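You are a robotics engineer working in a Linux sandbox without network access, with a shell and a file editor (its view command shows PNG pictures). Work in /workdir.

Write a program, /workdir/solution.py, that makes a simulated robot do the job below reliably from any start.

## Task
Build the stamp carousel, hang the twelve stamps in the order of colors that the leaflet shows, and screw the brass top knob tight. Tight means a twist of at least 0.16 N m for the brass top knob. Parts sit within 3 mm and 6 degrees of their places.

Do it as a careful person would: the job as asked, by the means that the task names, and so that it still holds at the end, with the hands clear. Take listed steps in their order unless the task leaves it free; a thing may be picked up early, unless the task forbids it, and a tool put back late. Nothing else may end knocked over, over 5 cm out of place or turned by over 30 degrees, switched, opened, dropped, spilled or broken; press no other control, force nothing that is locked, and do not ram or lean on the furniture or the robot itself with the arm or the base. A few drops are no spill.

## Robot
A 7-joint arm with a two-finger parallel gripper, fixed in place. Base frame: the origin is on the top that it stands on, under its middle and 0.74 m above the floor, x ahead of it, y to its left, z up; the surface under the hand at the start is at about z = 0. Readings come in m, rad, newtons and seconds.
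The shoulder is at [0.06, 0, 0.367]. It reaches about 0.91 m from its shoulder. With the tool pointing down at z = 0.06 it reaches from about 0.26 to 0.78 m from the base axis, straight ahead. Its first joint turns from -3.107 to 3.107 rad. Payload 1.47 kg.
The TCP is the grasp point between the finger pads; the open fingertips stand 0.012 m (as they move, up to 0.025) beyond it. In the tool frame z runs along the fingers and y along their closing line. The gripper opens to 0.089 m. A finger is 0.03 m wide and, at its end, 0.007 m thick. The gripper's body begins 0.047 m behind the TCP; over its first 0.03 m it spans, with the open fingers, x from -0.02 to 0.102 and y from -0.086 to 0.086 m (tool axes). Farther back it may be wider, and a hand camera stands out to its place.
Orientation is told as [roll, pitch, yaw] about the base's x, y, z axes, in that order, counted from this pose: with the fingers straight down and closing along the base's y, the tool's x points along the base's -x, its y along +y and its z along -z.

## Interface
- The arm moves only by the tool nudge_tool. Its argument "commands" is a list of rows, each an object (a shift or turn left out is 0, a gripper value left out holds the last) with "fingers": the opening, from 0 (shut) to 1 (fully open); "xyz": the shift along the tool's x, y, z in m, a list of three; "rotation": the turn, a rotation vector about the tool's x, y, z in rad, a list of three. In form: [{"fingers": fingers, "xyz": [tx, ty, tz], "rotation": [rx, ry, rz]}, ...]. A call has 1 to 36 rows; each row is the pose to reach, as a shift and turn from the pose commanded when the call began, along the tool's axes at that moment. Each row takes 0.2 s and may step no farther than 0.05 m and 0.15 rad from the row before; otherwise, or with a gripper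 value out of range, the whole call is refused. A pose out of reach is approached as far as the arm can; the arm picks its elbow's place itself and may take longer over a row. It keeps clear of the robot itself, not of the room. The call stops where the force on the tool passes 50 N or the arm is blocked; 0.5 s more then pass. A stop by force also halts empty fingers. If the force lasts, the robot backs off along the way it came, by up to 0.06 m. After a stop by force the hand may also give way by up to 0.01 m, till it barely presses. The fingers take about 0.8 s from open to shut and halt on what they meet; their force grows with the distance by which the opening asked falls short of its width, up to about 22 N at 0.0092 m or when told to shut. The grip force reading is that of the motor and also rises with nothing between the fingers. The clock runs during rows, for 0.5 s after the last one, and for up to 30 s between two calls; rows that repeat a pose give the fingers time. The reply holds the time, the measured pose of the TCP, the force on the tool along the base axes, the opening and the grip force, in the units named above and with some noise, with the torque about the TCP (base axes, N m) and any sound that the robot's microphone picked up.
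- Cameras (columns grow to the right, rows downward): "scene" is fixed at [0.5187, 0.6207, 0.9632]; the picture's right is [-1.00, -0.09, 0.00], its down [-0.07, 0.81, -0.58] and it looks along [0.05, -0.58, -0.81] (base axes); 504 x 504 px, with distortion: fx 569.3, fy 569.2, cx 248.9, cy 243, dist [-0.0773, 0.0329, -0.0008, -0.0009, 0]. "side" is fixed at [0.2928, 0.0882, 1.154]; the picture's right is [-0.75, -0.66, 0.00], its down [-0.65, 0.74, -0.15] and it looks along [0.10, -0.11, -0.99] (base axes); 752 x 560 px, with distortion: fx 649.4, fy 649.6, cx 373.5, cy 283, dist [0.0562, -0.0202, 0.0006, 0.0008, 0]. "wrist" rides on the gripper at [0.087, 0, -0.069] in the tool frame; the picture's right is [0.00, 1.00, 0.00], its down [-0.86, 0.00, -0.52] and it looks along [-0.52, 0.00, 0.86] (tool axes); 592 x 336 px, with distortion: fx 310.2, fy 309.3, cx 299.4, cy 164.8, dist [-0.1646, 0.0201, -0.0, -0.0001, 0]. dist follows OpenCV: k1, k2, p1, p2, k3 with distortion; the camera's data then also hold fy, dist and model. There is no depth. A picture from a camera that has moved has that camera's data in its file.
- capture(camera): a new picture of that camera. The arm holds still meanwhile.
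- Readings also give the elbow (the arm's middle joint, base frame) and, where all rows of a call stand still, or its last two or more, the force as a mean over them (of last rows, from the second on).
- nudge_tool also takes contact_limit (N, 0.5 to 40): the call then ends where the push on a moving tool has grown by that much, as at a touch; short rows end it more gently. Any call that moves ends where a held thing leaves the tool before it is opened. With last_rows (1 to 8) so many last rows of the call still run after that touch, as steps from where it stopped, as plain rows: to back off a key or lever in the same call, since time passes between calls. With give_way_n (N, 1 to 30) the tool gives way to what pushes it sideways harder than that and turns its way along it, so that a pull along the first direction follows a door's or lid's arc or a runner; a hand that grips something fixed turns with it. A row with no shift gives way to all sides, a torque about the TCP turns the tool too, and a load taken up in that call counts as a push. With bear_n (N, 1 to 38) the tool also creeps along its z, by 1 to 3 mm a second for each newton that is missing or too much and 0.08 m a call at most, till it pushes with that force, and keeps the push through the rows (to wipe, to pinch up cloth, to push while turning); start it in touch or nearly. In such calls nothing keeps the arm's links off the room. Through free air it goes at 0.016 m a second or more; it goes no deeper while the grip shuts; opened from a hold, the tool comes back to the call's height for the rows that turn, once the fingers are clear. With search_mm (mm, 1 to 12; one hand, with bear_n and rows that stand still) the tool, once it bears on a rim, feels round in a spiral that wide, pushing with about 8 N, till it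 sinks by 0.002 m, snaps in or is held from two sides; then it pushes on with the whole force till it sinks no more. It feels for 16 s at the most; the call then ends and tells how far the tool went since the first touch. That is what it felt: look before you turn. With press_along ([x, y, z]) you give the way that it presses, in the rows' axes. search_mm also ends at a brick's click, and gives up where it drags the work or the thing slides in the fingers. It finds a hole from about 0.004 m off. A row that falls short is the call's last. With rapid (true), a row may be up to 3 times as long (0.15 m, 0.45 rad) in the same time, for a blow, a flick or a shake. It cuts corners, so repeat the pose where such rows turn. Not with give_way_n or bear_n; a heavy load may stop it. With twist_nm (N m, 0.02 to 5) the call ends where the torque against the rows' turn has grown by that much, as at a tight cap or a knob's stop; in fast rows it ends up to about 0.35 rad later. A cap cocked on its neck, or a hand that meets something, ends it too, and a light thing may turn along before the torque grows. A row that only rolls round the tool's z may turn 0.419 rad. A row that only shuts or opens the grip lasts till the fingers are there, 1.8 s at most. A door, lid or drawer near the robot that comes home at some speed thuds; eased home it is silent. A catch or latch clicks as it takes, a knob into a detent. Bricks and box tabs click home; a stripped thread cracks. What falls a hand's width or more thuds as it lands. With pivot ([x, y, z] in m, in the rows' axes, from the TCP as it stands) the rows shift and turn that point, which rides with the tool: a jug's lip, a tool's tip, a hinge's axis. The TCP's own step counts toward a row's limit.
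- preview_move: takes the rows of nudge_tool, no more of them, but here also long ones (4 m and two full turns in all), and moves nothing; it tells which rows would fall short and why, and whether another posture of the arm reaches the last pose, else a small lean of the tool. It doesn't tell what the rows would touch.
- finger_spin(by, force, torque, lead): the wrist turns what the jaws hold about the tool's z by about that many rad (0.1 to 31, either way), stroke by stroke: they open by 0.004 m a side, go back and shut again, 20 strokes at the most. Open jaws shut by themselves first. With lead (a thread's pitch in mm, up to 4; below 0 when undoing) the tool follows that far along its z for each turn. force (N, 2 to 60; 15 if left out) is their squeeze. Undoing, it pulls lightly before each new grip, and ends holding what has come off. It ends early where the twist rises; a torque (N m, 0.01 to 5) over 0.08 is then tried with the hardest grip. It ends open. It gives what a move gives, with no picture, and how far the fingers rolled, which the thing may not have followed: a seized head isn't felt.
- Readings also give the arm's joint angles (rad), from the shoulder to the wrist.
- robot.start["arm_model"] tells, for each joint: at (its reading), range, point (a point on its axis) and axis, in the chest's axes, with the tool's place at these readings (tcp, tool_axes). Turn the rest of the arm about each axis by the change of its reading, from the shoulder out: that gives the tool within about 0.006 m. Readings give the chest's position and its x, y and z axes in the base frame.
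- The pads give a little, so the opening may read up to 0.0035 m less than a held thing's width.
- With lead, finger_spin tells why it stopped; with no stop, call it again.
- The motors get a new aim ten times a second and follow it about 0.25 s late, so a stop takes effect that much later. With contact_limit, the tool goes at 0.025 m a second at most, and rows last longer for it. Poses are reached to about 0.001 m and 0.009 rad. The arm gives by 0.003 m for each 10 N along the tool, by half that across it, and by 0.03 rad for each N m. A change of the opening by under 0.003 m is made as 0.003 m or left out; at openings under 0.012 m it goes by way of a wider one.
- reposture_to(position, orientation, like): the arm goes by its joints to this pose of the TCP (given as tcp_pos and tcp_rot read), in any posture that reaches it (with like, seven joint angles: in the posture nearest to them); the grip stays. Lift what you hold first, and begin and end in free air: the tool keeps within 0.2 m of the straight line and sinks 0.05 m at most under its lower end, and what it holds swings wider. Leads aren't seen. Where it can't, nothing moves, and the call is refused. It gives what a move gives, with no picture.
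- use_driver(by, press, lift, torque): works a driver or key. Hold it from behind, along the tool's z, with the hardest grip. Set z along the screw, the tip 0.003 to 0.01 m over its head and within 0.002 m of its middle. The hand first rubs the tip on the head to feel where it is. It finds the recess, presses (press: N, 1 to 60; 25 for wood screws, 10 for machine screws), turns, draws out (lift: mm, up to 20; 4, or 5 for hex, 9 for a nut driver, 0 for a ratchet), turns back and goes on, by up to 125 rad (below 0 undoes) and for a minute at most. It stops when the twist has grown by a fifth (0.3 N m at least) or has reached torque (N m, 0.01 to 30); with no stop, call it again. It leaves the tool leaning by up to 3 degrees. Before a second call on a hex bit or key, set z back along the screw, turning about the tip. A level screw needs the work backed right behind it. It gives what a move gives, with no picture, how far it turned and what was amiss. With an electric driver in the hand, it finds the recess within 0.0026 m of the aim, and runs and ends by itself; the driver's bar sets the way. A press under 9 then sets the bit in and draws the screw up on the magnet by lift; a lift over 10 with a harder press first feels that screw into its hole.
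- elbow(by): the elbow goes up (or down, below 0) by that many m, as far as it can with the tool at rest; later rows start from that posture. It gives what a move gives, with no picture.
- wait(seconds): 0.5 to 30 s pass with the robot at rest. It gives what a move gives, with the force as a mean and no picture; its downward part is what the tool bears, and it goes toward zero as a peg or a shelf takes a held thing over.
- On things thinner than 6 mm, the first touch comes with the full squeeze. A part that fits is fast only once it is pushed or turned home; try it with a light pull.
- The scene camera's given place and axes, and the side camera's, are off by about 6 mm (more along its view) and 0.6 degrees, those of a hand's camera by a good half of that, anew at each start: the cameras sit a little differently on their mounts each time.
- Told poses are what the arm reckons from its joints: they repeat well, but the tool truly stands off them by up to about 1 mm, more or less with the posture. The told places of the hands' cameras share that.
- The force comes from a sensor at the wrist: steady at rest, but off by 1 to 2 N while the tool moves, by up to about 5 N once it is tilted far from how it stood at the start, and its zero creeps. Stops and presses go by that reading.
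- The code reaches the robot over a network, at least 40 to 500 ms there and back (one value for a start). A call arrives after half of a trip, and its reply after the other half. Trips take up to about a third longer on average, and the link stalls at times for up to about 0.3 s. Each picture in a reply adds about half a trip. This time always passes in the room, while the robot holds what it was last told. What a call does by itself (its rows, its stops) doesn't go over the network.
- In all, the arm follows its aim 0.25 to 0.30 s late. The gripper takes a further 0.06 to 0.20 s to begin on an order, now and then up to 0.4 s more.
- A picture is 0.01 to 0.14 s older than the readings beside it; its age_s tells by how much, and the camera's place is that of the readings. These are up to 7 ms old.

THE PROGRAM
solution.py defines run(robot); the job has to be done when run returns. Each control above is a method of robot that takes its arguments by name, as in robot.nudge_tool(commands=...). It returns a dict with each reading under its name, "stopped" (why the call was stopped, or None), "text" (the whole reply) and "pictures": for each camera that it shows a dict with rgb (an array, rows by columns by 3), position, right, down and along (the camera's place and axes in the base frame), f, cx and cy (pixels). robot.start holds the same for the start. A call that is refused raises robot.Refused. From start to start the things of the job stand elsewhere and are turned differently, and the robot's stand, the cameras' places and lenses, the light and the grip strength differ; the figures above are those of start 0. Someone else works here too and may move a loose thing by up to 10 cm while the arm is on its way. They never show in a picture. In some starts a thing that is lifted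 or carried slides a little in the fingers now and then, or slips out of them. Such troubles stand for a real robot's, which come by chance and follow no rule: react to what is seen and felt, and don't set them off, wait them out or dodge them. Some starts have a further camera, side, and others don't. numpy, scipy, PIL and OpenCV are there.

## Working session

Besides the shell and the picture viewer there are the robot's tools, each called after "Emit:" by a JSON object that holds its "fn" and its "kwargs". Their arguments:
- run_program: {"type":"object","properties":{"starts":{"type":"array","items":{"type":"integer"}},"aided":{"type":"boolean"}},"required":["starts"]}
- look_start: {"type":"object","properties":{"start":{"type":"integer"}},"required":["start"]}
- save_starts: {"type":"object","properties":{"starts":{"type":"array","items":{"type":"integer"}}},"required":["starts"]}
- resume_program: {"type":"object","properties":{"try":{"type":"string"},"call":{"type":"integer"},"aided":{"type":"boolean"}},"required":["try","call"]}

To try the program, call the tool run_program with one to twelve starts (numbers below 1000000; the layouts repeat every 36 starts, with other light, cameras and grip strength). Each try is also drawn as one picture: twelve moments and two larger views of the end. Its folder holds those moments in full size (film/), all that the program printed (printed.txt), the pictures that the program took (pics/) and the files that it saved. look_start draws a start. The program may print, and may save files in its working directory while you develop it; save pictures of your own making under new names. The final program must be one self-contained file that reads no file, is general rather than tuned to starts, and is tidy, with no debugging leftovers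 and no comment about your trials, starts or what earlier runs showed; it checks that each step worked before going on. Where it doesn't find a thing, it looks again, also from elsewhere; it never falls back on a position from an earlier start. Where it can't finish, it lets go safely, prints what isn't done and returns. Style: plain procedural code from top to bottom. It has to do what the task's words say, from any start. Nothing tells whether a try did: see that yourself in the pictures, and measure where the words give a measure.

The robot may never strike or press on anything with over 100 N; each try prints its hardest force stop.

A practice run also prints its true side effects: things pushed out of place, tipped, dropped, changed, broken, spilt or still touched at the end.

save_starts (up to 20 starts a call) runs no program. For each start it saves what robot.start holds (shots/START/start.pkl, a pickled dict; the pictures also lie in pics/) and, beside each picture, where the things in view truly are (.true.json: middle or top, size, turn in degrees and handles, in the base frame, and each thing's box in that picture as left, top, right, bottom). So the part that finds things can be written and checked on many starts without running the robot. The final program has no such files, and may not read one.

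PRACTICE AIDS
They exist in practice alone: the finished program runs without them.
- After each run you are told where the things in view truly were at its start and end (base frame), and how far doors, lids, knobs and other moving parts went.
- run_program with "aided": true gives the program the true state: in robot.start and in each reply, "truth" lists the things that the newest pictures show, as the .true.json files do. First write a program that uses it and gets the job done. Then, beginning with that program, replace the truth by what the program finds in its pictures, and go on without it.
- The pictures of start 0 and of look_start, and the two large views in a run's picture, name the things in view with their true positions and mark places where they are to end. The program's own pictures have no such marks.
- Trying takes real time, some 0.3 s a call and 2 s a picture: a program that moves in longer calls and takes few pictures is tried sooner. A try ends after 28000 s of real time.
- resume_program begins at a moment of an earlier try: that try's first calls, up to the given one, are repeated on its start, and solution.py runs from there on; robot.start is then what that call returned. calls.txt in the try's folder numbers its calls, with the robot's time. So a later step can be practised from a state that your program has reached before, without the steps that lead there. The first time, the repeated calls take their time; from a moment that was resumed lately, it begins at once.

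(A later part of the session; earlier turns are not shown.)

```bash
cd /workdir && ls && wc -l src/*.py dev/dbg.py && cat src/a_head.py src/b_shapes.py
```

```text
__pycache__
dev
mk.sh
pics
runs
shots
solution.py
src
start0
tools.py
view
    5 src/a_head.py
  106 src/b_shapes.py
  369 src/c_vision.py
  150 src/d_finding.py
  155 src/e_motion.py
  173 src/f_room.py
  235 src/g_looking.py
  551 src/h_handling.py
   60 src/i_run.py
   59 dev/dbg.py
 1863 total
import cv2
import numpy as np
from scipy.optimize import linear_sum_assignment
from scipy.spatial.transform import Rotation

# ---------------------------------------------------------------- the parts

# Round parts as stacks of convex slices; a slice is a list of (radius, height) rings in mm.
SLICES = {
    'stand': [[(69.8, 0), (70, 7), (5, 22)], [(4, 23), (4, 227), (2.9, 229)]],
    'long sleeve': [[(10, 0), (10, 49.6)], [(10, 49.6)], [(5.7, 49.6)]],
    'short sleeve': [[(10, 0), (10, 25.6)], [(10, 25.6)], [(5.7, 25.6)]],
    'large rack': [[(13.9, 3.3), (13.9, 19.8)], [(13.9, 19.8)], [(4.1, 19.8)]],
    'small rack': [[(13.9, 3.3), (13.9, 19.8)], [(13.9, 19.8)], [(4.1, 19.8)]],
    'dish': [[(32.5, 0), (38, 13)], [(38, 13)], [(9, 3.5), (9, 27.8)], [(9, 27.8)], [(4.1, 27.8)]],
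    'knob': [[(13.8, 0), (14, 18), (8.8, 21.4), (1, 23.4)], [(14, 18)]],
    'stamp': [[(14, 0), (15.2, 3.3), (15.1, 11.8)], [(4.7, 13.5), (4.7, 35)],
              [(10.6, 35.6), (11.7, 40.5), (11.7, 48), (9.7, 53), (6, 55.3)]],
}
SLICES.update(foot=SLICES['stamp'][:1], head=SLICES['stamp'][2:])
# Racks: number of slots, radius of the disc, of a slot's bottom and of a hung stamp.
RACKS = {'large rack': (8, 0.0802, 0.0569, 0.0621), 'small rack': (4, 0.0582, 0.0349, 0.0401)}
DISC, HALF_SLOT, MOUTH = 0.003, 0.0057, 0.0087
HEAD_UNDERSIDE, ROD_TOP, TRAY_FLOOR = 0.0356, 0.229, 0.004
UP = np.array([0.0, 0.0, 1.0])


def turn(vector):
    return Rotation.from_rotvec(vector).as_matrix()


def heading(angle):
    return np.array([np.cos(angle), np.sin(angle), 0.0])


def wrap(angle, period=2 * np.pi):
    return (angle + period / 2) % period - period / 2


def make_thing(kind, position, yaw=0.0):
    return {'kind': kind, 'p': np.array(position, float), 'R': turn(UP * yaw)}


def yaw_of(thing):
    return np.arctan2(thing['R'][1, 0], thing['R'][0, 0])


def ring_points(rings):
    angles = np.linspace(0, 2 * np.pi, 48, endpoint=False)
    return np.vstack([np.c_[r * np.cos(angles), r * np.sin(angles), np.full(48, z)] for r, z in rings]) / 1000


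def disc_outline(kind):
    """Counter-clockwise corners of a rack's slotted disc."""
    slots, radius, bottom, _ = RACKS[kind]
    mouth = np.arcsin(MOUTH / radius)
    wall = [(x, y, 0) for x, y in ((radius - 0.005, -HALF_SLOT), (bottom, -HALF_SLOT), (bottom, HALF_SLOT), (radius - 0.005, HALF_SLOT))]
    rim = [radius * heading(a) for a in np.linspace(mouth, 2 * np.pi / slots - mouth, 5)]
    sector = np.array(wall + rim)
    return np.vstack([sector @ turn(UP * 2 * np.pi * k / slots).T for k in range(slots)])


def box_corners(xs, ys, zs):
    return np.array([(x, y, z) for x in xs for y in ys for z in zs])


def surface_points(profiles):
    """Points all over a round part, about 8 mm apart."""
    points = []
    for profile in profiles:
        for lower, upper in zip(profile, profile[1:]):
            for r, z in np.linspace(lower, upper, int(np.linalg.norm(upper - lower) / 0.008) + 2):
                points += [r * heading(a) + z * UP for a in np.linspace(0, 2 * np.pi, int(r / 0.0014) + 4, endpoint=False)]
    return np.array(points)


SHEET_LEAN = turn([1.053, 0, 0])
MESHES = {kind: [ring_points(rings) for rings in slices] for kind, slices in SLICES.items()}
MESHES['leaflet'] = [np.array([(x, y, 0) for x in (-0.211, 0.211) for y in (0, 0.304)]) @ SHEET_LEAN.T]
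DISCS = {kind: disc_outline(kind) for kind in RACKS}
PROFILES = {kind: [np.array(rings) / 1000 for rings in slices] for kind, slices in SLICES.items()}
for rack_kind, rack_size in RACKS.items():
    PROFILES[rack_kind].append(np.array([(rack_size[1], 0), (rack_size[1], DISC), (0.02, DISC)]))
SURFACES = {kind: surface_points(profiles) for kind, profiles in PROFILES.items()}
SURFACES['leaflet'] = box_corners(np.linspace(-0.211, 0.211, 30), np.linspace(0, 0.304, 22), [0]) @ SHEET_LEAN.T
HEIGHTS = {kind: max(mesh[:, 2].max() for mesh in meshes) for kind, meshes in MESHES.items()}
RADII = {kind: RACKS[kind][1] if kind in RACKS else max(mesh[:, 0].max() for mesh in meshes) for kind, meshes in MESHES.items()}


def pitch_of(kind):
    return 2 * np.pi / RACKS[kind][0]


def middle_of(thing):
    return thing['p'] + HEIGHTS[thing['kind']] / 2 * thing['R'][:, 2]


def is_upright(thing):
    return thing['R'][2, 2] > 0.93


def gap_across(first, second):
    """The level distance between the middles of two things."""
    return np.linalg.norm((middle_of(first) - middle_of(second))[:2])


def runs_into(thing, other):
    """Whether the core of a thing lies partly inside another thing."""
    own = (thing['p'] + (SURFACES[thing['kind']] * (0.5, 0.5, 1)) @ thing['R'].T - other['p']) @ other['R']
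    return any((np.hypot(own[:, 0], own[:, 1]) < np.interp(own[:, 2] + 0.002, profile[:, 1], profile[:, 0], 0, 0) - 0.002).any()
               for profile in PROFILES[other['kind']])
```

```bash
cd /workdir && cat src/c_vision.py src/d_finding.py
```

```text
# ---------------------------------------------------------------- pictures

def nearest_rotation(matrix):
    u, _, v = np.linalg.svd(np.array(matrix, float))
    return u @ v


def told_camera(picture):
    """The place of a picture's camera and its axes (right, down, along) as columns."""
    return np.array(picture['position'], float), nearest_rotation([picture['right'], picture['down'], picture['along']]).T


def finger_hulls(opening):
    """Convex blocks, in the tool frame, that cover what the hand camera sees of the fingers."""
    tip = fingertip(opening)
    blocks = []
    for side in (-1, 1):
        inner = opening / 2
        pad = np.vstack([box_corners((-0.015, 0.015), side * np.array([inner, inner + 0.007]), [tip]),
                         box_corners((-0.015, 0.015), side * np.array([inner, inner + 0.014]), [tip - 0.010, tip - 0.045])])
        knuckle = box_corners((-0.015, 0.016), side * np.array([inner + 0.002, inner + 0.028]), [tip - 0.037, tip - 0.06])
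        blocks += [pad, knuckle]
    return blocks


def fingertip(opening):
    """How far the fingertips stand beyond the TCP."""
    return 0.025 - 0.013 * (opening / 0.089) ** 3


def develop(picture, focal, size):
    """Turns a picture into an undistorted view with the given focal length and size."""
    lens = np.array([[picture['f'], 0, picture['cx']], [0, picture.get('fy', picture['f']), picture['cy']], [0, 0, 1]])
    centre = np.array(size) / 2
    ideal = np.array([[focal, 0, centre[0]], [0, focal, centre[1]], [0, 0, 1]])
    map_x, map_y = cv2.initUndistortRectifyMap(lens, np.array(picture.get('dist', np.zeros(5)), float), None, ideal,
                                               size, cv2.CV_32FC1)
    rgb = np.asarray(picture['rgb'], np.float32)
    rows, columns = rgb.shape[:2]
    image = np.clip(cv2.remap(rgb, map_x, map_y, cv2.INTER_CUBIC, borderMode=cv2.BORDER_REPLICATE), 0, 255)
    inside = (map_x > 3) & (map_x < columns - 4) & (map_y > 3) & (map_y < rows - 4)
    tone = cv2.GaussianBlur(np.sqrt(image / np.percentile(rgb, 75) + 0.03), (0, 0), 0.7).astype(np.float32)
    return {'rgb': image.round().astype(np.uint8), 'tone': tone, 'free': inside, 'focal': focal, 'centre': centre}


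def fixed_view(picture):
    place, axes = told_camera(picture)
    view = develop(picture, picture['f'], np.shape(picture['rgb'])[1::-1])
    return dict(view, tool_p=np.zeros(3), tool_R=np.eye(3), mount={'p': place, 'R': axes})


def hand_view(picture, told, mount, opening):
    """A view from the hand camera, with the fingers masked; told is the mount that the picture's data assume."""
    place, axes = told_camera(picture)
    tool_R = axes @ told['R'].T
    view = dict(develop(picture, 310.0, (760, 420)), tool_p=place - tool_R @ told['p'], tool_R=tool_R, mount=mount)
    fingers = np.zeros(view['free'].shape, np.uint8)
    for block in finger_hulls(opening):
        cv2.fillConvexPoly(fingers, cv2.convexHull(project(in_hand(view), block).astype(np.int32)), 1)
    view['free'] &= cv2.dilate(fingers, np.ones((2 * mount['slack'] + 1,) * 2, np.uint8)) == 0
    return view


def in_hand(view):
    """The same view with the tool frame as its world."""
    return dict(view, tool_p=np.zeros(3), tool_R=np.eye(3))


def camera_of(view):
    return view['tool_p'] + view['tool_R'] @ view['mount']['p'], view['tool_R'] @ view['mount']['R']


def project(view, points):
    place, axes = camera_of(view)
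    local = (points - place) @ axes
    return view['centre'] + view['focal'] * local[..., :2] / np.maximum(local[..., 2:], 1e-3)


def sample(image, pixels, outside=0):
    """Bilinear samples at an array of pixels (rows by columns by 2)."""
    return cv2.remap(image, pixels.astype(np.float32), None, cv2.INTER_LINEAR, borderValue=(outside,) * 3)


def is_free(view, pixels):
    rows, columns = view['free'].shape
    u, v = np.round(pixels[..., 0]).astype(int), np.round(pixels[..., 1]).astype(int)
    within = (u >= 0) & (u < columns) & (v >= 0) & (v < rows)
    return within & view['free'][np.clip(v, 0, rows - 1), np.clip(u, 0, columns - 1)]


# ---------------------------------------------------------------- outlines

def hull_indices(pixels):
    return cv2.convexHull(pixels.astype(np.float32), returnPoints=False).ravel()


def covered(pixels, hull, margin):
    """Which pixels lie in a convex polygon or within the margin of it."""
    if len(hull) < 3:
        return np.zeros(len(pixels), bool)
    side = np.roll(hull, -1, 0) - hull
    outward = np.c_[side[:, 1], -side[:, 0]] / (np.linalg.norm(side, axis=1)[:, None] + 1e-9)
    return (pixels @ outward.T - (hull * outward).sum(1)).max(1) < margin


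def along_polygon(view, corners, spacing):
    """Evenly spread points on a closed polygon, with the side that each lies on and its normal in the picture."""
    pixels = project(view, corners)
    side = np.roll(pixels, -1, 0) - pixels
    length = np.linalg.norm(side, axis=1) + 1e-9
    ends = np.cumsum(length)
    count = int(np.clip(ends[-1] / spacing, 10, 400 / spacing))
    marks = (np.arange(count) + 0.5) * ends[-1] / count
    index = np.searchsorted(ends, marks)
    share = 1 - (ends[index] - marks) / length[index]
    points = corners[index] + share[:, None] * (np.roll(corners, -1, 0) - corners)[index]
    return points, index, np.c_[side[index, 1], -side[index, 0]] / length[index, None]


def hidden(view, points, thing):
    """Which points a thing hides in a view."""
    place, axes = camera_of(view)
    meshes = MESHES['stand'][1:] if thing['kind'] == 'stand' else list(MESHES[thing['kind']])
    if thing['kind'] in RACKS:
        meshes.append(np.vstack([DISCS[thing['kind']], DISCS[thing['kind']] + DISC * UP]))
    pixels, behind = project(view, points), np.zeros(len(points), bool)
    for mesh in meshes:
        corners = thing['p'] + mesh @ thing['R'].T
        nearest = ((corners - place) @ axes[:, 2]).min()
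        hull = project(view, corners)
        if nearest > 0.01 and np.all(hull.max(0) > pixels.min(0)) and np.all(hull.min(0) < pixels.max(0)):
            behind |= (covered(pixels, hull[hull_indices(hull)], 2.0) & ((points - place) @ axes[:, 2] > nearest)
                       & (points[:, 2] < corners[:, 2].max()))
    return behind


def own_outline(view, thing, spacing):
    """Points of a thing that make edges in a view, and the edges' normals in the picture."""
    place, axes = camera_of(view)
    eye = (place - thing['p']) @ thing['R']
    meshes = MESHES[thing['kind']]
    pieces, hulls = [], []
    for mesh in meshes:
        corners = thing['p'] + mesh @ thing['R'].T
        pixels = project(view, corners)
        order = hull_indices(pixels)
        hulls.append(pixels[order])
        flat = np.ptp(mesh[:, 2]) == 0
        if len(order) < 3 or (flat and eye[2] < mesh[0, 2] + 0.008) or ((corners - place) @ axes[:, 2]).min() < 0.02:
            pieces.append((np.zeros((0, 3)), np.zeros((0, 2))))
        else:
            pieces.append(along_polygon(view, corners[order], spacing)[::2])
    gaps = [abs(eye[2] - mesh[:, 2].mean()) for mesh in meshes]
    if thing['kind'] in RACKS:
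        disc = DISCS[thing['kind']] + DISC * UP
        points, index, normals = along_polygon(view, thing['p'] + disc @ thing['R'].T, spacing / 2)
        wall = np.cross(np.roll(disc, -1, 0) - disc, UP)
        facing = (wall * (eye - disc)).sum(1) / np.linalg.norm(wall, axis=1) / abs(eye[2])
        clean = facing[index] < 0.12
        pieces.append((points[clean], normals[clean]))
        gaps.append(np.inf)
    kept = []
    for k, (points, normals) in enumerate(pieces):
        pixels = project(view, points)
        keep = np.ones(len(points), bool)
        for j, hull in enumerate(hulls):
            if gaps[j] < gaps[k] and np.ptp(meshes[j][:, 2]) > 0:
                keep &= ~covered(pixels, hull, 1.5)
        kept.append((points[keep], normals[keep]))
    return np.vstack([k[0] for k in kept]), np.vstack([k[1] for k in kept])


def together(thing, riders):
    """A copy of a thing that is sought as one body with other things."""
    return dict(thing, riders=[dict(rider, p=(rider['p'] - thing['p']) @ thing['R'], R=thing['R'].T @ rider['R']) for rider in riders])


def outline(view, thing, others=(), spacing=2.0):
    """The outline of a thing and its riders, as far as they and the other things don't hide it."""
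    group = [thing] + [dict(rider, p=thing['p'] + thing['R'] @ rider['p'], R=thing['R'] @ rider['R']) for rider in thing.get('riders', ())]
    pieces = [own_outline(view, member, spacing) for member in group]
    points, normals = np.vstack([piece[0] for piece in pieces]), np.vstack([piece[1] for piece in pieces])
    owners = np.concatenate([np.full(len(piece[0]), k) for k, piece in enumerate(pieces)])
    for k, other in enumerate(group + [other for other in others if other is not thing]):
        if (owners != k).any() and np.linalg.norm((other['p'] - thing['p'])[:2]) < 0.3:
            keep = (owners == k) | ~hidden(view, points, other)
            points, normals, owners = points[keep], normals[keep], owners[keep]
    return points, normals


# ---------------------------------------------------------------- fitting outlines to edges

def edge_offsets(view, pixels, normals, reach):
    """For each pixel, how far along its normal the best edge lies, and how clear that edge is (0 to 1)."""
    steps = np.arange(-reach - 1, reach + 1.01, 0.5)
    tangents = np.c_[-normals[:, 1], normals[:, 0]]
    lines = pixels[:, None] + steps[None, :, None] * normals[:, None]
    profile = sum(sample(view['tone'], lines + shift * tangents[:, None]) for shift in (-1, 0, 1)) / 3
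    across = (sample(view['tone'], lines + tangents[:, None]) - sample(view['tone'], lines - tangents[:, None]))[:, 1:-1] / 2
    slope = np.linalg.norm(profile[:, 2:] - profile[:, :-2], axis=2)
    left, middle, right = slope[:, :-2], slope[:, 1:-1], slope[:, 2:]
    aligned = middle > 1.5 * np.linalg.norm(across, axis=2)[:, 1:-1]
    clearness = middle ** 2 / (middle ** 2 + 0.025 ** 2) * ((middle >= left) & (middle > right) & aligned)
    best = np.argmax(clearness * middle ** 0.25 * np.exp(-0.5 * (steps[2:-2] / reach) ** 2), 1)
    pick = np.arange(len(pixels)), best
    bend = np.minimum(left[pick] - 2 * middle[pick] + right[pick], -1e-6)
    return steps[2:-2][best] + np.clip(0.25 * (left[pick] - right[pick]) / bend, -0.5, 0.5), clearness[pick]


def edge_pairs(view, thing, others, reach):
    """Pairs a thing's outline with the edges near it: points in the thing's own frame, and where they are seen."""
    points, normals = outline(view, thing, others)
    pixels = project(view, points)
    seen = is_free(view, pixels)
    points, normals, pixels = points[seen], normals[seen], pixels[seen]
    offsets, clearness = edge_offsets(view, pixels, normals, reach) if len(points) else (np.zeros(0), np.zeros(0))
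    return {'view': view, 'own': (points - thing['p']) @ thing['R'], 'normals': normals, 'clearness': clearness,
            'offsets': offsets, 'seen': pixels + offsets[:, None] * normals}


def adjust(things, pairs, leeway, moved, tolerance):
    """One least-squares step on the things' poses and the camera's mount, in units of their leeway."""
    normal, right = np.eye(len(leeway)), -moved
    for k, thing in enumerate(things):
        columns = np.r_[6 * k:6 * k + 6, len(leeway) - 6:len(leeway)]
        for pair in pairs[k]:
            mount, normals = pair['view']['mount'], pair['normals']
            arms = pair['own'] @ thing['R'].T
            offsets = ((pair['seen'] - project(pair['view'], thing['p'] + arms)) * normals).sum(1)
            place, axes = camera_of(pair['view'])
            local = (thing['p'] + arms - place) @ axes
            slope = pair['view']['focal'] * np.c_[normals, -(normals * local[:, :2]).sum(1) / local[:, 2]] / local[:, 2:]
            world = slope @ axes.T
            slopes = np.c_[world, np.cross(arms, world), -slope, -np.cross(local, slope)] * leeway[columns]
            weighted = slopes.T * pair['clearness'] / (1 + (offsets / tolerance) ** 2)
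            normal[np.ix_(columns, columns)] += weighted @ slopes
            right[columns] += weighted @ offsets
    step = np.linalg.solve(normal, right)
    changes = (step * leeway).reshape(-1, 6)
    for thing, change in zip(things, changes):
        thing['p'] = thing['p'] + change[:3]
        thing['R'] = turn(change[3:]) @ thing['R']
    if changes[-1].any():
        mount['p'] = mount['p'] + mount['R'] @ changes[-1, :3]
        mount['R'] = mount['R'] @ turn(changes[-1, 3:])
    return moved + step


def fit(views, things, freedom, others=(), mount_freedom=np.zeros(6), reaches=(4, 3, 2, 2, 1.5, 1.5)):
    """Moves things, and the camera on its mount if asked, till their outlines lie on the edges in the views.

    freedom gives the leeway of a thing along and about x, y and z. Each thing gets 'shown', the share of
    its outline that is in view, and 'match', the share of that which lies on edges."""
    leeway = np.r_[np.tile(freedom, len(things)), mount_freedom]
    moved = np.zeros(len(leeway))
    for reach in reaches:
        pairs = [[edge_pairs(view, thing, others, reach) for view in views] for thing in things]
        for _ in range(2):
            moved = adjust(things, pairs, leeway, moved, 0.4 * reach)
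    for thing, found in zip(things, pairs):
        hits = np.concatenate([pair['clearness'] * (np.abs(pair['offsets']) < 1.1) for pair in found])
        thing['match'] = hits.sum() / max(len(hits), 25)
        thing['shown'] = len(hits) / max(sum(len(own_outline(view, thing, 2.0)[0]) for view in views), 1)


# ---------------------------------------------------------------- searching for things

def edge_field(view, blur):
    """The edge direction at each pixel as a doubled angle, as long as the edge is clear; 100 is a whole, counted from 128."""
    if ('field', blur) not in view:
        tone = cv2.GaussianBlur(view['tone'], (0, 0), 0.6 * blur)
        gx, gy = cv2.Sobel(tone, -1, 1, 0, scale=blur / 8), cv2.Sobel(tone, -1, 0, 1, scale=blur / 8)
        xx, xy, yy = (gx * gx).sum(2), (gx * gy).sum(2), (gy * gy).sum(2)
        power = xx + yy
        floor = 0.02 ** 2 + 0.3 * cv2.dilate(power, np.ones((2 * int(blur) + 3,) * 2, np.uint8))
        field = np.dstack([1.3 * (xx - yy) / (power + floor), 2.6 * xy / (power + floor), np.ones_like(xx)])
        view['field', blur] = np.clip(100 * field * view['free'][..., None] + 128.5, 0, 255).astype(np.uint8)
    return view['field', blur]


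def scan(views, thing, shifts, step, others):
    """How well a thing's outline lies on edges when it is moved by each of the shifts."""
    total, weight = np.zeros(len(shifts)), np.zeros(len(shifts))
    for view in views:
        place, axes = camera_of(view)
        ends = thing['p'] + np.outer([0, HEIGHTS[thing['kind']]], thing['R'][:, 2])
        depth = np.mean((ends - place) @ axes[:, 2])
        if depth < 0.03 or np.all(np.abs(project(view, ends) / view['centre'] - 1).max(1) > 1.3 + 12 * step / depth):
            continue
        blur = min(2 ** (np.round(2 * np.log2(max(0.6 * step * view['focal'] / depth, 1))) / 2), 8)
        points, normals = outline(view, thing, others, 6.0)
        if len(points) < 6:
            continue
        found = (sample(edge_field(view, blur), project(view, points + shifts[:, None]), 128) - np.float32(128)) / 100
        total += (found[..., 0] @ (normals[:, 0] ** 2 - normals[:, 1] ** 2)
                  + found[..., 1] @ (2 * normals[:, 0] * normals[:, 1])) / len(points)
        weight += found[..., 2].mean(1)
    return total / (weight + 0.25)


def square(half, step):
    line = np.arange(-round(half / step), round(half / step) + 1) * step
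    return np.array([(x, y, 0.0) for x in line for y in line])


def candidates(views, thing, span, step, count, turns=(0.0,), known=(), others=(), berth=1.0):
    """The most likely poses of a thing within a span of where it is, best first; not on known things, or within the berth of their middles."""
    tile = min(span, 12 * step)
    shifts = square(tile, step)
    found = []
    for middle in square(np.ceil((span - tile) / (2 * tile) - 0.01) * 2 * tile, 2 * tile):
        if np.linalg.norm(middle) > span + tile:
            continue
        places = middle_of(thing) + middle + shifts
        taken = sum(np.linalg.norm((places - middle_of(other))[:, :2], axis=1) < min(RADII[other['kind']], berth) for other in known)
        for angle in turns:
            R = turn(UP * angle) @ thing['R']
            trial = dict(thing, R=R, p=middle_of(thing) + middle - HEIGHTS[thing['kind']] / 2 * R[:, 2])
            scores = scan(views, trial, shifts, step, others) - taken
            for _ in range(min(count, 4)):
                best = np.argmax(scores)
                found.append(dict(trial, p=trial['p'] + shifts[best], score=scores[best]))
                scores[np.linalg.norm(shifts - shifts[best], axis=1) < 0.02] = -1
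    chosen = []
    for trial in sorted(found, key=lambda f: -f['score']):
        if len(chosen) < count and all(np.linalg.norm(middle_of(trial) - middle_of(c)) > 0.015 for c in chosen):
            chosen.append(trial)
    return chosen


FLAT = np.array([0.02, 0.02, 0, 0, 0, 0])
FLAT_TURNING = np.array([0.02, 0.02, 0, 0, 0, 0.2])
FALLEN = np.array([0.02, 0.02, 0.0003, 0.01, 0.01, 0.2])
ANYHOW = np.array([0.01, 0.01, 0.01, 0.1, 0.1, 0.2])


def freedom_of(thing):
    if not is_upright(thing):
        return FALLEN
    return FLAT_TURNING if thing['kind'] in RACKS else FLAT


def settle(views, thing, others=(), span=0.004):
    """A copy of a thing, fitted to the views near where it is believed to be."""
    others = [other for other in others if other is not thing]
    turns = (0.0,) if is_upright(thing) else np.linspace(-0.3, 0.3, 7)
    if thing['kind'] in RACKS:
        turns = np.arange(-0.5, 0.5, 0.05 / pitch_of(thing['kind'])) * pitch_of(thing['kind'])
    trials = [dict(thing)] + candidates(views, thing, span, 0.001 if span < 0.013 and len(turns) == 1 else 0.002, 1, turns, others=others)
    fit(views, trials, freedom_of(thing), others)
    return max(trials, key=lambda trial: trial['match'])


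MOUNT_LEEWAY = np.array([0.003, 0.003, 0.005, 0.006, 0.006, 0.006])


def calibrate(views, things):
    """Finds where the hand camera truly sits, as that place from which all views agree on the things."""
    pairs = []
    for thing in things:
        others = [other for other in things if other is not thing]
        copies = [settle([view], thing, others, 0.012) for view in views]
        pairs.append([edge_pairs(view, copy, others, 1.5) for view, copy in zip(views, copies) if copy['match'] > 0.5])
    leeway = np.r_[np.tile(FLAT, len(things)), MOUNT_LEEWAY]
    moved = np.zeros(len(leeway))
    for tolerance in (8, 6, 4, 2, 1, 1):
        moved = adjust(things, pairs, leeway, moved, tolerance)
    fit(views, things, FLAT, things, MOUNT_LEEWAY, (2, 1.5, 1.5))



LEAST_MATCH = dict({kind: 0.55 for kind in SLICES}, dish=0.4)
# A round part on its side: how far its axis is turned from the vertical, and the height of its foot's middle.
ON_ITS_SIDE = {'stamp': (1.67, 0.0156), 'long sleeve': (np.pi / 2, 0.01), 'short sleeve': (np.pi / 2, 0.01), 'knob': (np.pi / 2, 0.014)}


def is_seen(thing):
    return thing['match'] > LEAST_MATCH[thing['kind']]


def turns_of(thing):
    if abs(thing['R'][2, 2]) < 0.5:
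        return np.arange(0, 2 * np.pi, np.pi / 12)
    return np.arange(0, pitch_of(thing['kind']), 0.13) if thing['kind'] in RACKS else (0.0,)


def grid_step(kind):
    return 0.006 if RADII[kind] > 0.05 else 0.004


def discover(views, kind, centre, span, count, known):
    """Up to so many parts of a kind that stand on the trays within a span of the centre, apart from known things."""
    guess = make_thing(kind, [centre[0], centre[1], TRAY_FLOOR])
    found = candidates(views, guess, span, grid_step(kind), count + 4, turns_of(guess), known)
    for thing in found:
        fit(views, [thing], freedom_of(thing), known)
    accepted = []
    for thing in sorted(filter(is_seen, found), key=lambda t: -t['match'] - t['score']):
        if all(gap_across(thing, other) > 0.8 * (RADII[kind] + RADII[other['kind']]) for other in accepted + list(known)):
            accepted.append(thing)
    return accepted[:count]


def ways_to_rest(kind, place):
    """A part as it may have come to rest at a place."""
    ways = [make_thing(kind, place)]
    if kind in ON_ITS_SIDE:
        tilt, height = ON_ITS_SIDE[kind]
        R = turn([0, tilt, 0])
        ways.append({'kind': kind, 'p': place + height * UP - HEIGHTS[kind] / 2 * R[0, 2] * heading(0), 'R': R})
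    if kind == 'knob':
        ways.append({'kind': kind, 'p': place + HEIGHTS[kind] * UP, 'R': turn([0, np.pi, 0])})
    return ways


def spot_strays(view, kind, centre, known):
    """The places where one view seems to show a stray part of a kind, in any way to rest, clearest first."""
    found = []
    for guess in ways_to_rest(kind, np.array([centre[0], centre[1], TRAY_FLOOR])):
        found += candidates([view], guess, 0.2, grid_step(kind), 8, turns_of(guess), known, berth=0.012)
    for thing in found:
        fit([view], [thing], np.maximum(freedom_of(thing), (0, 0, 0.001, 0.03, 0.03, 0)), known)
    return sorted((thing for thing in found if thing['match'] > 0.8 * LEAST_MATCH[kind] and thing['shown'] > 0.4), key=lambda t: -t['match'])


def pin_down(views, guess, known):
    """The stray part that two near views show by a guess, however high and slanted it rests; None if they show none."""
    kind, found = guess['kind'], []
    for floor in (0.002, 0.012, 0.024):
        for way in ways_to_rest(kind, middle_of(guess) * (1, 1, 0) + floor * UP):
            found += candidates(views, way, 0.036, grid_step(kind) * 0.75, 2, turns_of(way), known, berth=0.012)
    for thing in found:
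        fit(views, [thing], ANYHOW, known, reaches=(6, 5, 4, 3, 2, 2, 1.5, 1.5))
    found = [thing for thing in found if is_seen(thing) and thing['shown'] > 0.4 and not any(runs_into(thing, other) for other in known)
             and (thing['p'][2] + SURFACES[kind] @ thing['R'][2]).min() > -0.004]
    best = max(found, key=lambda thing: thing['match'] * thing['shown'] ** 0.5, default=None)
    if best is not None and best['R'][2, 2] > 0.999:
        best['R'] = turn(UP * yaw_of(best))
        fit(views, [best], freedom_of(best) + (0, 0, 0.003, 0, 0, 0), known, reaches=(2, 1.5, 1.5))
    return best


# ---------------------------------------------------------------- colours

def head_colour(views, stamp, others=()):
    """The logarithm of a stamp head's colour; None if no view shows it clear of the other things."""
    colours = []
    for view in views:
        points = stamp['p'] + 0.046 * stamp['R'][:, 2] + square(0.005, 0.001) @ camera_of(view)[1].T
        pixels = project(view, points)
        if is_free(view, pixels).all() and not any(hidden(view, points, other).any() for other in others):
            colours.append(np.median(sample(view['rgb'], pixels[None])[0], 0))
    return np.log(np.median(colours, 0) + 12) if colours else None


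def colour_gaps(first, second):
    """How unlike each of the first colours is to each of the second; brightness counts less than hue."""
    gaps = np.array(first)[:, None] - np.array(second)[None]
    return np.linalg.norm(gaps - 0.65 * gaps.mean(2, keepdims=True), axis=2)


# ---------------------------------------------------------------- the leaflet

def on_sheet(leaflet, x, y):
    """Points of the leaflet's sheet, counted from the middle of its lower edge."""
    axes = leaflet['R'] @ SHEET_LEAN
    return leaflet['p'] + x[..., None] * axes[:, 0] + y[..., None] * axes[:, 1]


def drawn_panels(views, leaflet):
    """How much darker the middles of a sheet's twelve panels are than their sides."""
    x, y = np.meshgrid(np.linspace(-0.15, 0.15, 4), np.linspace(0.045, 0.215, 3))
    dx, dy = np.meshgrid(np.r_[-0.046, -0.042, np.linspace(-0.02, 0.02, 5), 0.042, 0.046], np.linspace(-0.02, 0.02, 5))
    points = on_sheet(leaflet, x.reshape(-1, 1) + dx.ravel(), y.reshape(-1, 1) + dy.ravel())
    middle = np.abs(dx.ravel()) < 0.03
    contrasts = []
    for view in views:
        pixels = project(view, points)
        tones = sample(view['tone'], pixels).min(2)[is_free(view, pixels).all(1)]
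        if len(tones):
            contrasts += list(np.clip(np.percentile(tones[:, ~middle], 25, axis=1) - tones[:, middle].mean(1), -0.05, 0.1))
    return sum(contrasts) / (len(contrasts) + 6) / 0.1


def find_leaflet(views, centre):
    """The leaflet, standing anywhere about the centre with its face to the robot's side; None if it isn't seen."""
    guess = make_thing('leaflet', centre, np.arctan2(centre[1], centre[0]) - np.pi / 2)
    found = candidates(views, guess, 0.5, 0.016, 30, np.arange(-2.0, 2.0, 0.07))
    for leaflet in found:
        fit(views, [leaflet], FLAT_TURNING, reaches=(12, 8, 6, 4, 3, 2))
        leaflet['score'] = leaflet['match'] * drawn_panels(views, leaflet)
    best = max(found, key=lambda leaflet: leaflet['score'])
    return best if best['score'] > 0.12 else None


PLAN_PLACE, PLAN_RADIUS = (0.151, 0.047), 70


def plan_picture(view, leaflet):
    """The leaflet's round drawing from above, seen square-on at two pixels a millimetre; None if it isn't seen."""
    x, y = np.meshgrid(np.arange(-150, 151) / 2000, np.arange(150, -151, -1) / 2000)
    pixels = project(view, on_sheet(leaflet, PLAN_PLACE[0] + x, PLAN_PLACE[1] + y))
    sheet = sample(view['rgb'], pixels).astype(np.float32)
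    distance = np.hypot(*np.mgrid[-80:81, -80:81]) / PLAN_RADIUS
    rings = np.array([(170, 120, 40), (25, 25, 25), (110, 110, 110), (210, 210, 210)], np.float32)
    pattern = cv2.GaussianBlur(rings[np.searchsorted([0.175, 0.46, 1.0], distance)], (0, 0), 2)
    likeness = cv2.matchTemplate(sheet, pattern, cv2.TM_CCOEFF_NORMED)
    row, column = np.unravel_index(np.argmax(likeness), likeness.shape)
    window = np.s_[row:row + 161, column:column + 161]
    if likeness.max() < 0.6 or not is_free(view, pixels[window][distance < 0.9]).all():
        return None
    return sheet[window]


def plan_colours(picture):
    """The colours in the drawing, counter-clockwise: eight on the large rack, then four on the small one."""
    spots = [(k * np.pi / 4, 0.79) for k in range(8)] + [(k * np.pi / 2, 0.53) for k in range(4)]
    middles = np.array([80 + PLAN_RADIUS * radius * np.array([np.sin(angle), np.cos(angle)]) for angle, radius in spots])
    return np.log(np.median(sample(picture, middles[:, None] + square(3, 1)[:, :2]), 1) + 12)
```

```bash
cd /workdir && cat src/e_motion.py src/f_room.py
```

```text
# ---------------------------------------------------------------- moving the arm

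TOOL_DOWN = np.diag([-1.0, 1.0, -1.0])
ARM_AXIS = np.array([0.06, 0.0, 0.0])
FULL_OPENING = 0.089
# For each part: its width in the fingers, their opening round it, the lowest height on it that they may reach,
# and the lean of the hand that suits its place.
GRIPS = {
    'long sleeve': (0.020, 0.038, 0.020, 0.63), 'short sleeve': (0.020, 0.038, 0.008, 0.1),
    'large rack': (0.028, 0.046, 0.005, 0.68), 'small rack': (0.028, 0.046, 0.005, 0.58),
    'dish': (0.018, 0.034, 0.010, 0.0), 'knob': (0.028, 0.046, 0.004, 0.0), 'stamp': (0.0234, 0.040, 0.0385, 0.2),
}
state = {}


class Trouble(Exception):
    """A step didn't go as planned."""


class OutOfReach(Trouble):
    """The arm can't take a pose."""


def posture(yaw, lean=0.0):
    """Tool axes with the hand camera looking towards the yaw; a lean swings the fingers that way."""
    return turn(UP * yaw) @ turn([0, -lean, 0]) @ TOOL_DOWN


def azimuth(point):
    return np.arctan2(point[1] - ARM_AXIS[1], point[0] - ARM_AXIS[0])


def radius_of(point):
    return np.linalg.norm((point - ARM_AXIS)[:2])


def note(reply):
    state['reply'] = reply
    state['p'] = np.array(reply['tcp_pos'], float)
    state['R'] = Rotation.from_euler('xyz', reply['tcp_rot']).as_matrix() @ TOOL_DOWN
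    return reply


def to_arm(p, R):
    """A tool pose as azimuth, radius, height, roll against the arm's plane, and two tilts."""
    local = turn(-UP * azimuth(p)) @ R
    hinge = np.cross(-UP, local[:, 2])
    tilt = hinge * np.arccos(np.clip(-local[2, 2], -1, 1)) / (np.linalg.norm(hinge) + 1e-12)
    level = turn(-tilt) @ local
    roll = np.arctan2(-level[1, 0], -level[0, 0]) % (2 * np.pi) - 2 * np.pi
    return np.array([azimuth(p), radius_of(p), p[2], roll, tilt[0], tilt[1]])


def from_arm(c):
    return (ARM_AXIS + c[1] * heading(c[0]) + c[2] * UP,
            turn(UP * c[0]) @ turn([c[4], c[5], 0]) @ posture(c[3]))


def here_in_arm():
    """The present pose in arm terms, with the roll counted on the side where the last joint is."""
    c = to_arm(state['p'], state['R'])
    by_joint = -np.pi - state['reply']['joint angles'][6]
    c[3] = by_joint + wrap(c[3] - by_joint)
    return c


def rows_for(poses, opening=None):
    rows = [{'xyz': [float(v) for v in state['R'].T @ (p - state['p'])],
             'rotation': [float(v) for v in Rotation.from_matrix(state['R'].T @ R).as_rotvec()]} for p, R in poses]
    if opening is not None:
        for row in rows:
            row['fingers'] = float(np.clip(opening / FULL_OPENING, 0, 1))
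    return rows


def holding():
    return next((thing for thing in state['things'] if thing['where'] == 'hand'), None)


def in_world(held):
    """A held thing's pose is kept in the tool frame; this gives a copy of it in the base frame."""
    return dict(held, p=state['p'] + state['R'] @ held['p'], R=state['R'] @ held['R'])


def check_grip():
    held = holding()
    if held is not None and state['reply']['gripper_width'] < 0.6 * GRIPS[held['kind']][0]:
        held.update(in_world(held), where='lost')
        raise Trouble(f"the {held['name']} slipped out of the fingers")


def follow(robot, poses, opening=None, **options):
    """Goes through poses that lie at most a row apart; tells whether it got to the last one."""
    for first in range(0, len(poses), 36):
        part = poses[first:first + 36]
        note(robot.nudge_tool(commands=rows_for(part, opening), **options))
        check_grip()
        if state['reply']['stopped'] or np.linalg.norm(state['p'] - part[-1][0]) > 0.004:
            return False
    return True


def spaced(curve, step, legs=1):
    """Poses along a curve (a function of 0 to 1), close enough for rows, with a gentle start and end."""
    marks = np.linspace(0, 1, 8 * legs + 1)
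    probe = [curve(s) for s in marks]
    cost = [max(np.linalg.norm(b[0] - a[0]) / step, Rotation.from_matrix(a[1].T @ b[1]).magnitude() / 0.135, 1e-6)
            for a, b in zip(probe, probe[1:])]
    ends = np.r_[0, np.cumsum(cost)]
    count = int(np.ceil(ends[-1]))
    strides = np.r_[0.5, np.ones(count - 1), 0.5] if count > 2 else np.ones(count)
    return [curve(s) for s in np.interp(np.cumsum(strides) / strides.sum() * ends[-1], ends, marks)]


def straight(start, end, step):
    spin = Rotation.from_matrix(end[1] @ start[1].T).as_rotvec()
    return spaced(lambda s: (start[0] + s * (end[0] - start[0]), turn(s * spin) @ start[1]), step)


def through(stations, step):
    """Poses along a path whose stations are given in arm terms."""
    marks = np.linspace(0, 1, len(stations))
    return spaced(lambda s: from_arm([np.interp(s, marks, column) for column in np.transpose(stations)]), step, len(stations) - 1)


def line(robot, p, R=None, step=0.03, **options):
    """Moves the tool along a straight line."""
    goal = np.array(p, float), state['R'] if R is None else R
    return follow(robot, straight((state['p'], state['R']), goal, step), **options)


def set_fingers(robot, opening):
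    return note(robot.nudge_tool(commands=[{'fingers': opening / FULL_OPENING}]))['gripper_width']


def start_up(robot):
    """Notes the first readings and where the hand camera is told to sit on the tool."""
    state.clear()
    note(robot.start)
    place, axes = told_camera(robot.start['pictures']['wrist'])
    state['told'] = {'p': state['R'].T @ (place - state['p']), 'R': state['R'].T @ axes}
    state.update(mount=dict(state['told'], slack=10), things=[], homes=[], blocked=[], stand=None, leaflet=None)


def look(robot):
    """Takes a picture with the hand camera."""
    picture = robot.capture(camera='wrist')['pictures']['wrist']
    return hand_view(picture, state['told'], state['mount'], state['reply']['gripper_width'])


def aimed(target, yaw, slant, distance):
    """The tool pose whose camera looks at a target towards the yaw, slanted from the vertical, from a distance."""
    R = posture(yaw, slant + 0.1 - np.arccos(state['told']['R'][2, 2]))
    place = target + distance * (np.cos(slant) * UP - np.sin(slant) * heading(yaw))
    return place - R @ state['told']['p'], R


# ---------------------------------------------------------------- keeping clear of things

SHOULDER = np.array([0.06, 0.0, 0.367])
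ABOVE_LOOSE_THINGS = 0.06
# No camera shows what hangs over the table, so the hand stays as low as the job allows.
HIGHEST_HAND = 0.36


# The edges of the plate that the arm stands on.
ROBOT_PLATE = np.vstack([box_corners([0.138], np.linspace(-0.128, 0.22, 60), [0.07, 0.085, 0.1]),
                         box_corners(np.linspace(-0.135, 0.138, 46), [-0.128, 0.22], [0.07, 0.085, 0.1])])


def hand_blocks(opening):
    """The hand as blocks in the tool frame, each from its lowest to its highest corner; the fingers come first."""
    tip, inner = fingertip(opening), opening / 2
    finger = np.array([[(-0.015, inner, tip - 0.010), (0.015, inner + 0.009, tip)],
                       [(-0.015, inner, tip - 0.045), (0.015, inner + 0.014, tip - 0.008)],
                       [(-0.016, inner, tip - 0.060), (0.016, inner + 0.028, tip - 0.037)],
                       [(-0.020, inner, -0.077), (0.020, 0.055 + 0.35 * opening, tip - 0.05)]])
    body = np.array([[(-0.022, -0.05, -0.077), (0.022, 0.05, -0.047)], [(-0.03, -0.05, -0.11), (0.03, 0.05, -0.077)],
                     [(-0.04, -0.05, -0.17), (0.04, 0.05, -0.11)], [(-0.057, -0.016, -0.122), (-0.03, 0.016, -0.085)],
                     [(0.06, -0.023, -0.10), (0.102, 0.023, -0.067)], [(0.03, -0.023, -0.13), (0.112, 0.023, -0.085)],
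                     [(-0.05, -0.05, -0.21), (0.05, 0.05, -0.17)], [(-0.085, -0.085, -0.31), (0.085, 0.085, -0.21)]])
    return np.vstack([np.stack([finger, np.sort(finger * (1, -1, 1), 1)], 1).reshape(-1, 2, 3), body])


def hand_corners(p, R, blocks):
    return p + np.where(box_corners(*[(0, 1)] * 3)[None], blocks[:, 1:], blocks[:, :1]).reshape(-1, 3) @ R.T


def things_at(*places):
    return [thing for thing in state['things'] if thing['where'] in places]


def in_sight():
    """Everything that is known to stand on the table."""
    return things_at('table', 'stand', 'rack') + [state['stand']] * (state['stand'] is not None)


def cloud(things):
    return np.vstack([thing['p'] + SURFACES[thing['kind']] @ thing['R'].T for thing in things] + [np.zeros((0, 3))])


def obstacles(but=()):
    things = in_sight() + [state['leaflet']] * (state['leaflet'] is not None)
    return np.vstack([cloud([thing for thing in things if not any(thing is other for other in but)]), ROBOT_PLATE])


def wrist_at(p, R):
    return p - 0.247 * R[:, 2]


def room_to_forearm(p, R, points):
    """The gap between points and the wrist and forearm, with the elbow up."""
    wrist = wrist_at(p, R)
    reach = wrist - 0.07 * heading(azimuth(wrist)) - SHOULDER
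    length = np.clip(np.linalg.norm(reach), 0.1, 0.645)
    slope = np.arctan2(reach[2], np.hypot(reach[0], reach[1])) + np.arccos((0.298 ** 2 + length ** 2 - 0.351 ** 2) / (0.596 * length))
    forearm = SHOULDER + 0.298 * (np.cos(slope) * heading(azimuth(wrist)) + np.sin(slope) * UP) - wrist
    tall = points[points[:, 2] > wrist[2] - 0.15] - wrist
    share = np.clip(tall @ forearm / (forearm @ forearm), 0, 0.7)
    return np.min(np.linalg.norm(tall - np.outer(share, forearm), axis=1) - 0.09, initial=0.1)


def room(p, R, opening, points, held=None):
    """The gap between points and the arm at a pose, with what it holds; at most 0.1."""
    local = (points - p) @ R
    local = local[np.all((local > (-0.2, -0.2, -0.36)) & (local < (0.2, 0.2, 0.16)), 1)]
    gaps = [room_to_forearm(p, R, points)]
    if len(local):
        gaps += [np.sqrt((np.maximum(np.maximum(low - local, local - high), 0) ** 2).sum(1).min()) for low, high in hand_blocks(opening)]
        if held is not None:
            own = (local - middle_of(held)) @ held['R']
            gaps.append(np.hypot(np.maximum(np.hypot(own[:, 0], own[:, 1]) - RADII[held['kind']], 0),
                                 np.maximum(np.abs(own[:, 2]) - HEIGHTS[held['kind']] / 2, 0)).min())
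    return min(gaps)


def room_to_walls(p, R, opening):
    """The gap between the hand and the table, or the walls that may stand right behind the leaflet and at its far end."""
    corners = hand_corners(p, R, hand_blocks(opening)[4:])
    gaps = [corners[:, 2].min() - 0.006]
    leaflet = state['leaflet']
    if leaflet is not None:
        local = (corners - leaflet['p']) @ leaflet['R']
        away = -np.sign((state['stand']['p'] - leaflet['p']) @ leaflet['R'][:, 0])
        gaps += [0.165 - local[:, 1].max(), 0.235 - (away * local[:, 0]).max()]
    return min(gaps)


def within_reach(p, R):
    wrist = wrist_at(p, R) - SHOULDER
    along = wrist @ R[:, 2]
    return (np.hypot(along, np.linalg.norm(wrist - along * R[:, 2]) - 0.076) < 0.638 and np.hypot(wrist[0], wrist[1]) > 0.215
            and p[2] < HIGHEST_HAND + 0.001 and 0.7 - 2 * np.pi < to_arm(p, R)[3] < -0.28
            and all(np.linalg.norm(wrist_at(p, R) - place) > 0.05 for place in state['blocked']))


def cramp(p, R):
    """By how much the wrist is so near over the shoulder that the elbow has to swing out behind the robot."""
    wrist = wrist_at(p, R)
    return max(0.215 + 0.35 * (wrist[2] - 0.33) - radius_of(wrist), 0)


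def best_plan(plans, points, held=None):
    """The plan with the best mix of a low cost and room for the arm; None if none can be carried out.

    A plan has a 'cost', the 'poses' that it goes through and the fingers' 'opening'."""
    best, lowest = None, np.inf
    for plan in sorted(plans, key=lambda plan: plan['cost']):
        if plan['cost'] < lowest and all(within_reach(*pose) for pose in plan['poses']):
            gap = min(min(room(*pose, plan['opening'], points, held), room_to_walls(*pose, plan['opening'])) for pose in plan['poses'])
            total = plan['cost'] + 0.03 / np.clip(gap, 0.001, 0.03) - 1 + 50 * max(cramp(*pose) for pose in plan['poses'])
            if gap > 0.002 and total < lowest:
                best, lowest = dict(plan, room=gap), total
    return best


def lowest_point(p, R, opening, held):
    heights = hand_corners(p, R, hand_blocks(opening))[:, 2]
    if held is not None:
        heights = np.r_[heights, p[2] + cloud([held]) @ R[2]]
    return heights.min()


def restore_posture(robot):
    """Brings the elbow back over the line from the shoulder to the hand."""
    c = here_in_arm()
    try:
        note(robot.reposture_to(position=state['reply']['tcp_pos'], orientation=state['reply']['tcp_rot'],
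                                like=[float(c[0]), -0.2, 0.0, 2.3, 0.0, 1.0, float(np.clip(-np.pi - c[3], -3, 3))]))
    except robot.Refused:
        return
    check_grip()


def route(p, R, opening, floor):
    """Stations in arm terms from here to a pose, raised as far as it takes to pass over what is in the way."""
    held, points = holding(), obstacles()
    stations = np.linspace(here_in_arm(), to_arm(p, R), 13)
    for c in stations:
        c[2] += max(floor + 0.02 - lowest_point(*from_arm(c), opening, held), 0)
        while c[2] < HIGHEST_HAND and room(*from_arm(c), opening, points, held) < 0.025:
            c[2] = min(c[2] + 0.015, HIGHEST_HAND)
    heights = np.max([np.r_[stations[1:, 2], 0], stations[:, 2], np.r_[0, stations[:-1, 2]]], 0)
    stations[:, 2] = np.minimum(np.maximum.accumulate(heights), np.maximum.accumulate(heights[::-1])[::-1])
    return stations


def travel(robot, p, R, opening=None):
    """Takes the hand to a pose: up, round the arm's axis and down."""
    widest = max(state['reply']['gripper_width'], opening or 0)
    floor = ABOVE_LOOSE_THINGS if state['stand'] is not None and state['stand']['where'] == 'table' else ROD_TOP
    step = 0.042 if holding() is None else 0.032
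    for attempt in range(3):
        stations = route(p, R, widest, floor)
        if abs(state['reply']['joint angles'][2]) > 0.7 or attempt > 0:
            line(robot, from_arm(stations[0])[0] + min(0.025, HIGHEST_HAND - stations[0, 2]) * UP)
            restore_posture(robot)
            stations = route(p, R, widest, floor)
        here, first, last = (state['p'], state['R']), from_arm(stations[0]), from_arm(stations[-1])
        poses = straight(here, first, step) * bool(first[0][2] > here[0][2] + 0.002) + through(stations, step)
        if follow(robot, poses + straight(last, (p, R), step) * bool(last[0][2] > p[2] + 0.0005), opening):
            return
        if state['reply']['stopped']:
            break
    state['blocked'] = state['blocked'][-2:] + [wrist_at(p, R)]
    if state['reply']['stopped']:
        raise Trouble(f"the arm was stopped on its way: {state['reply']['stopped']}")
    raise OutOfReach("the arm can't get to where it has to be")
```

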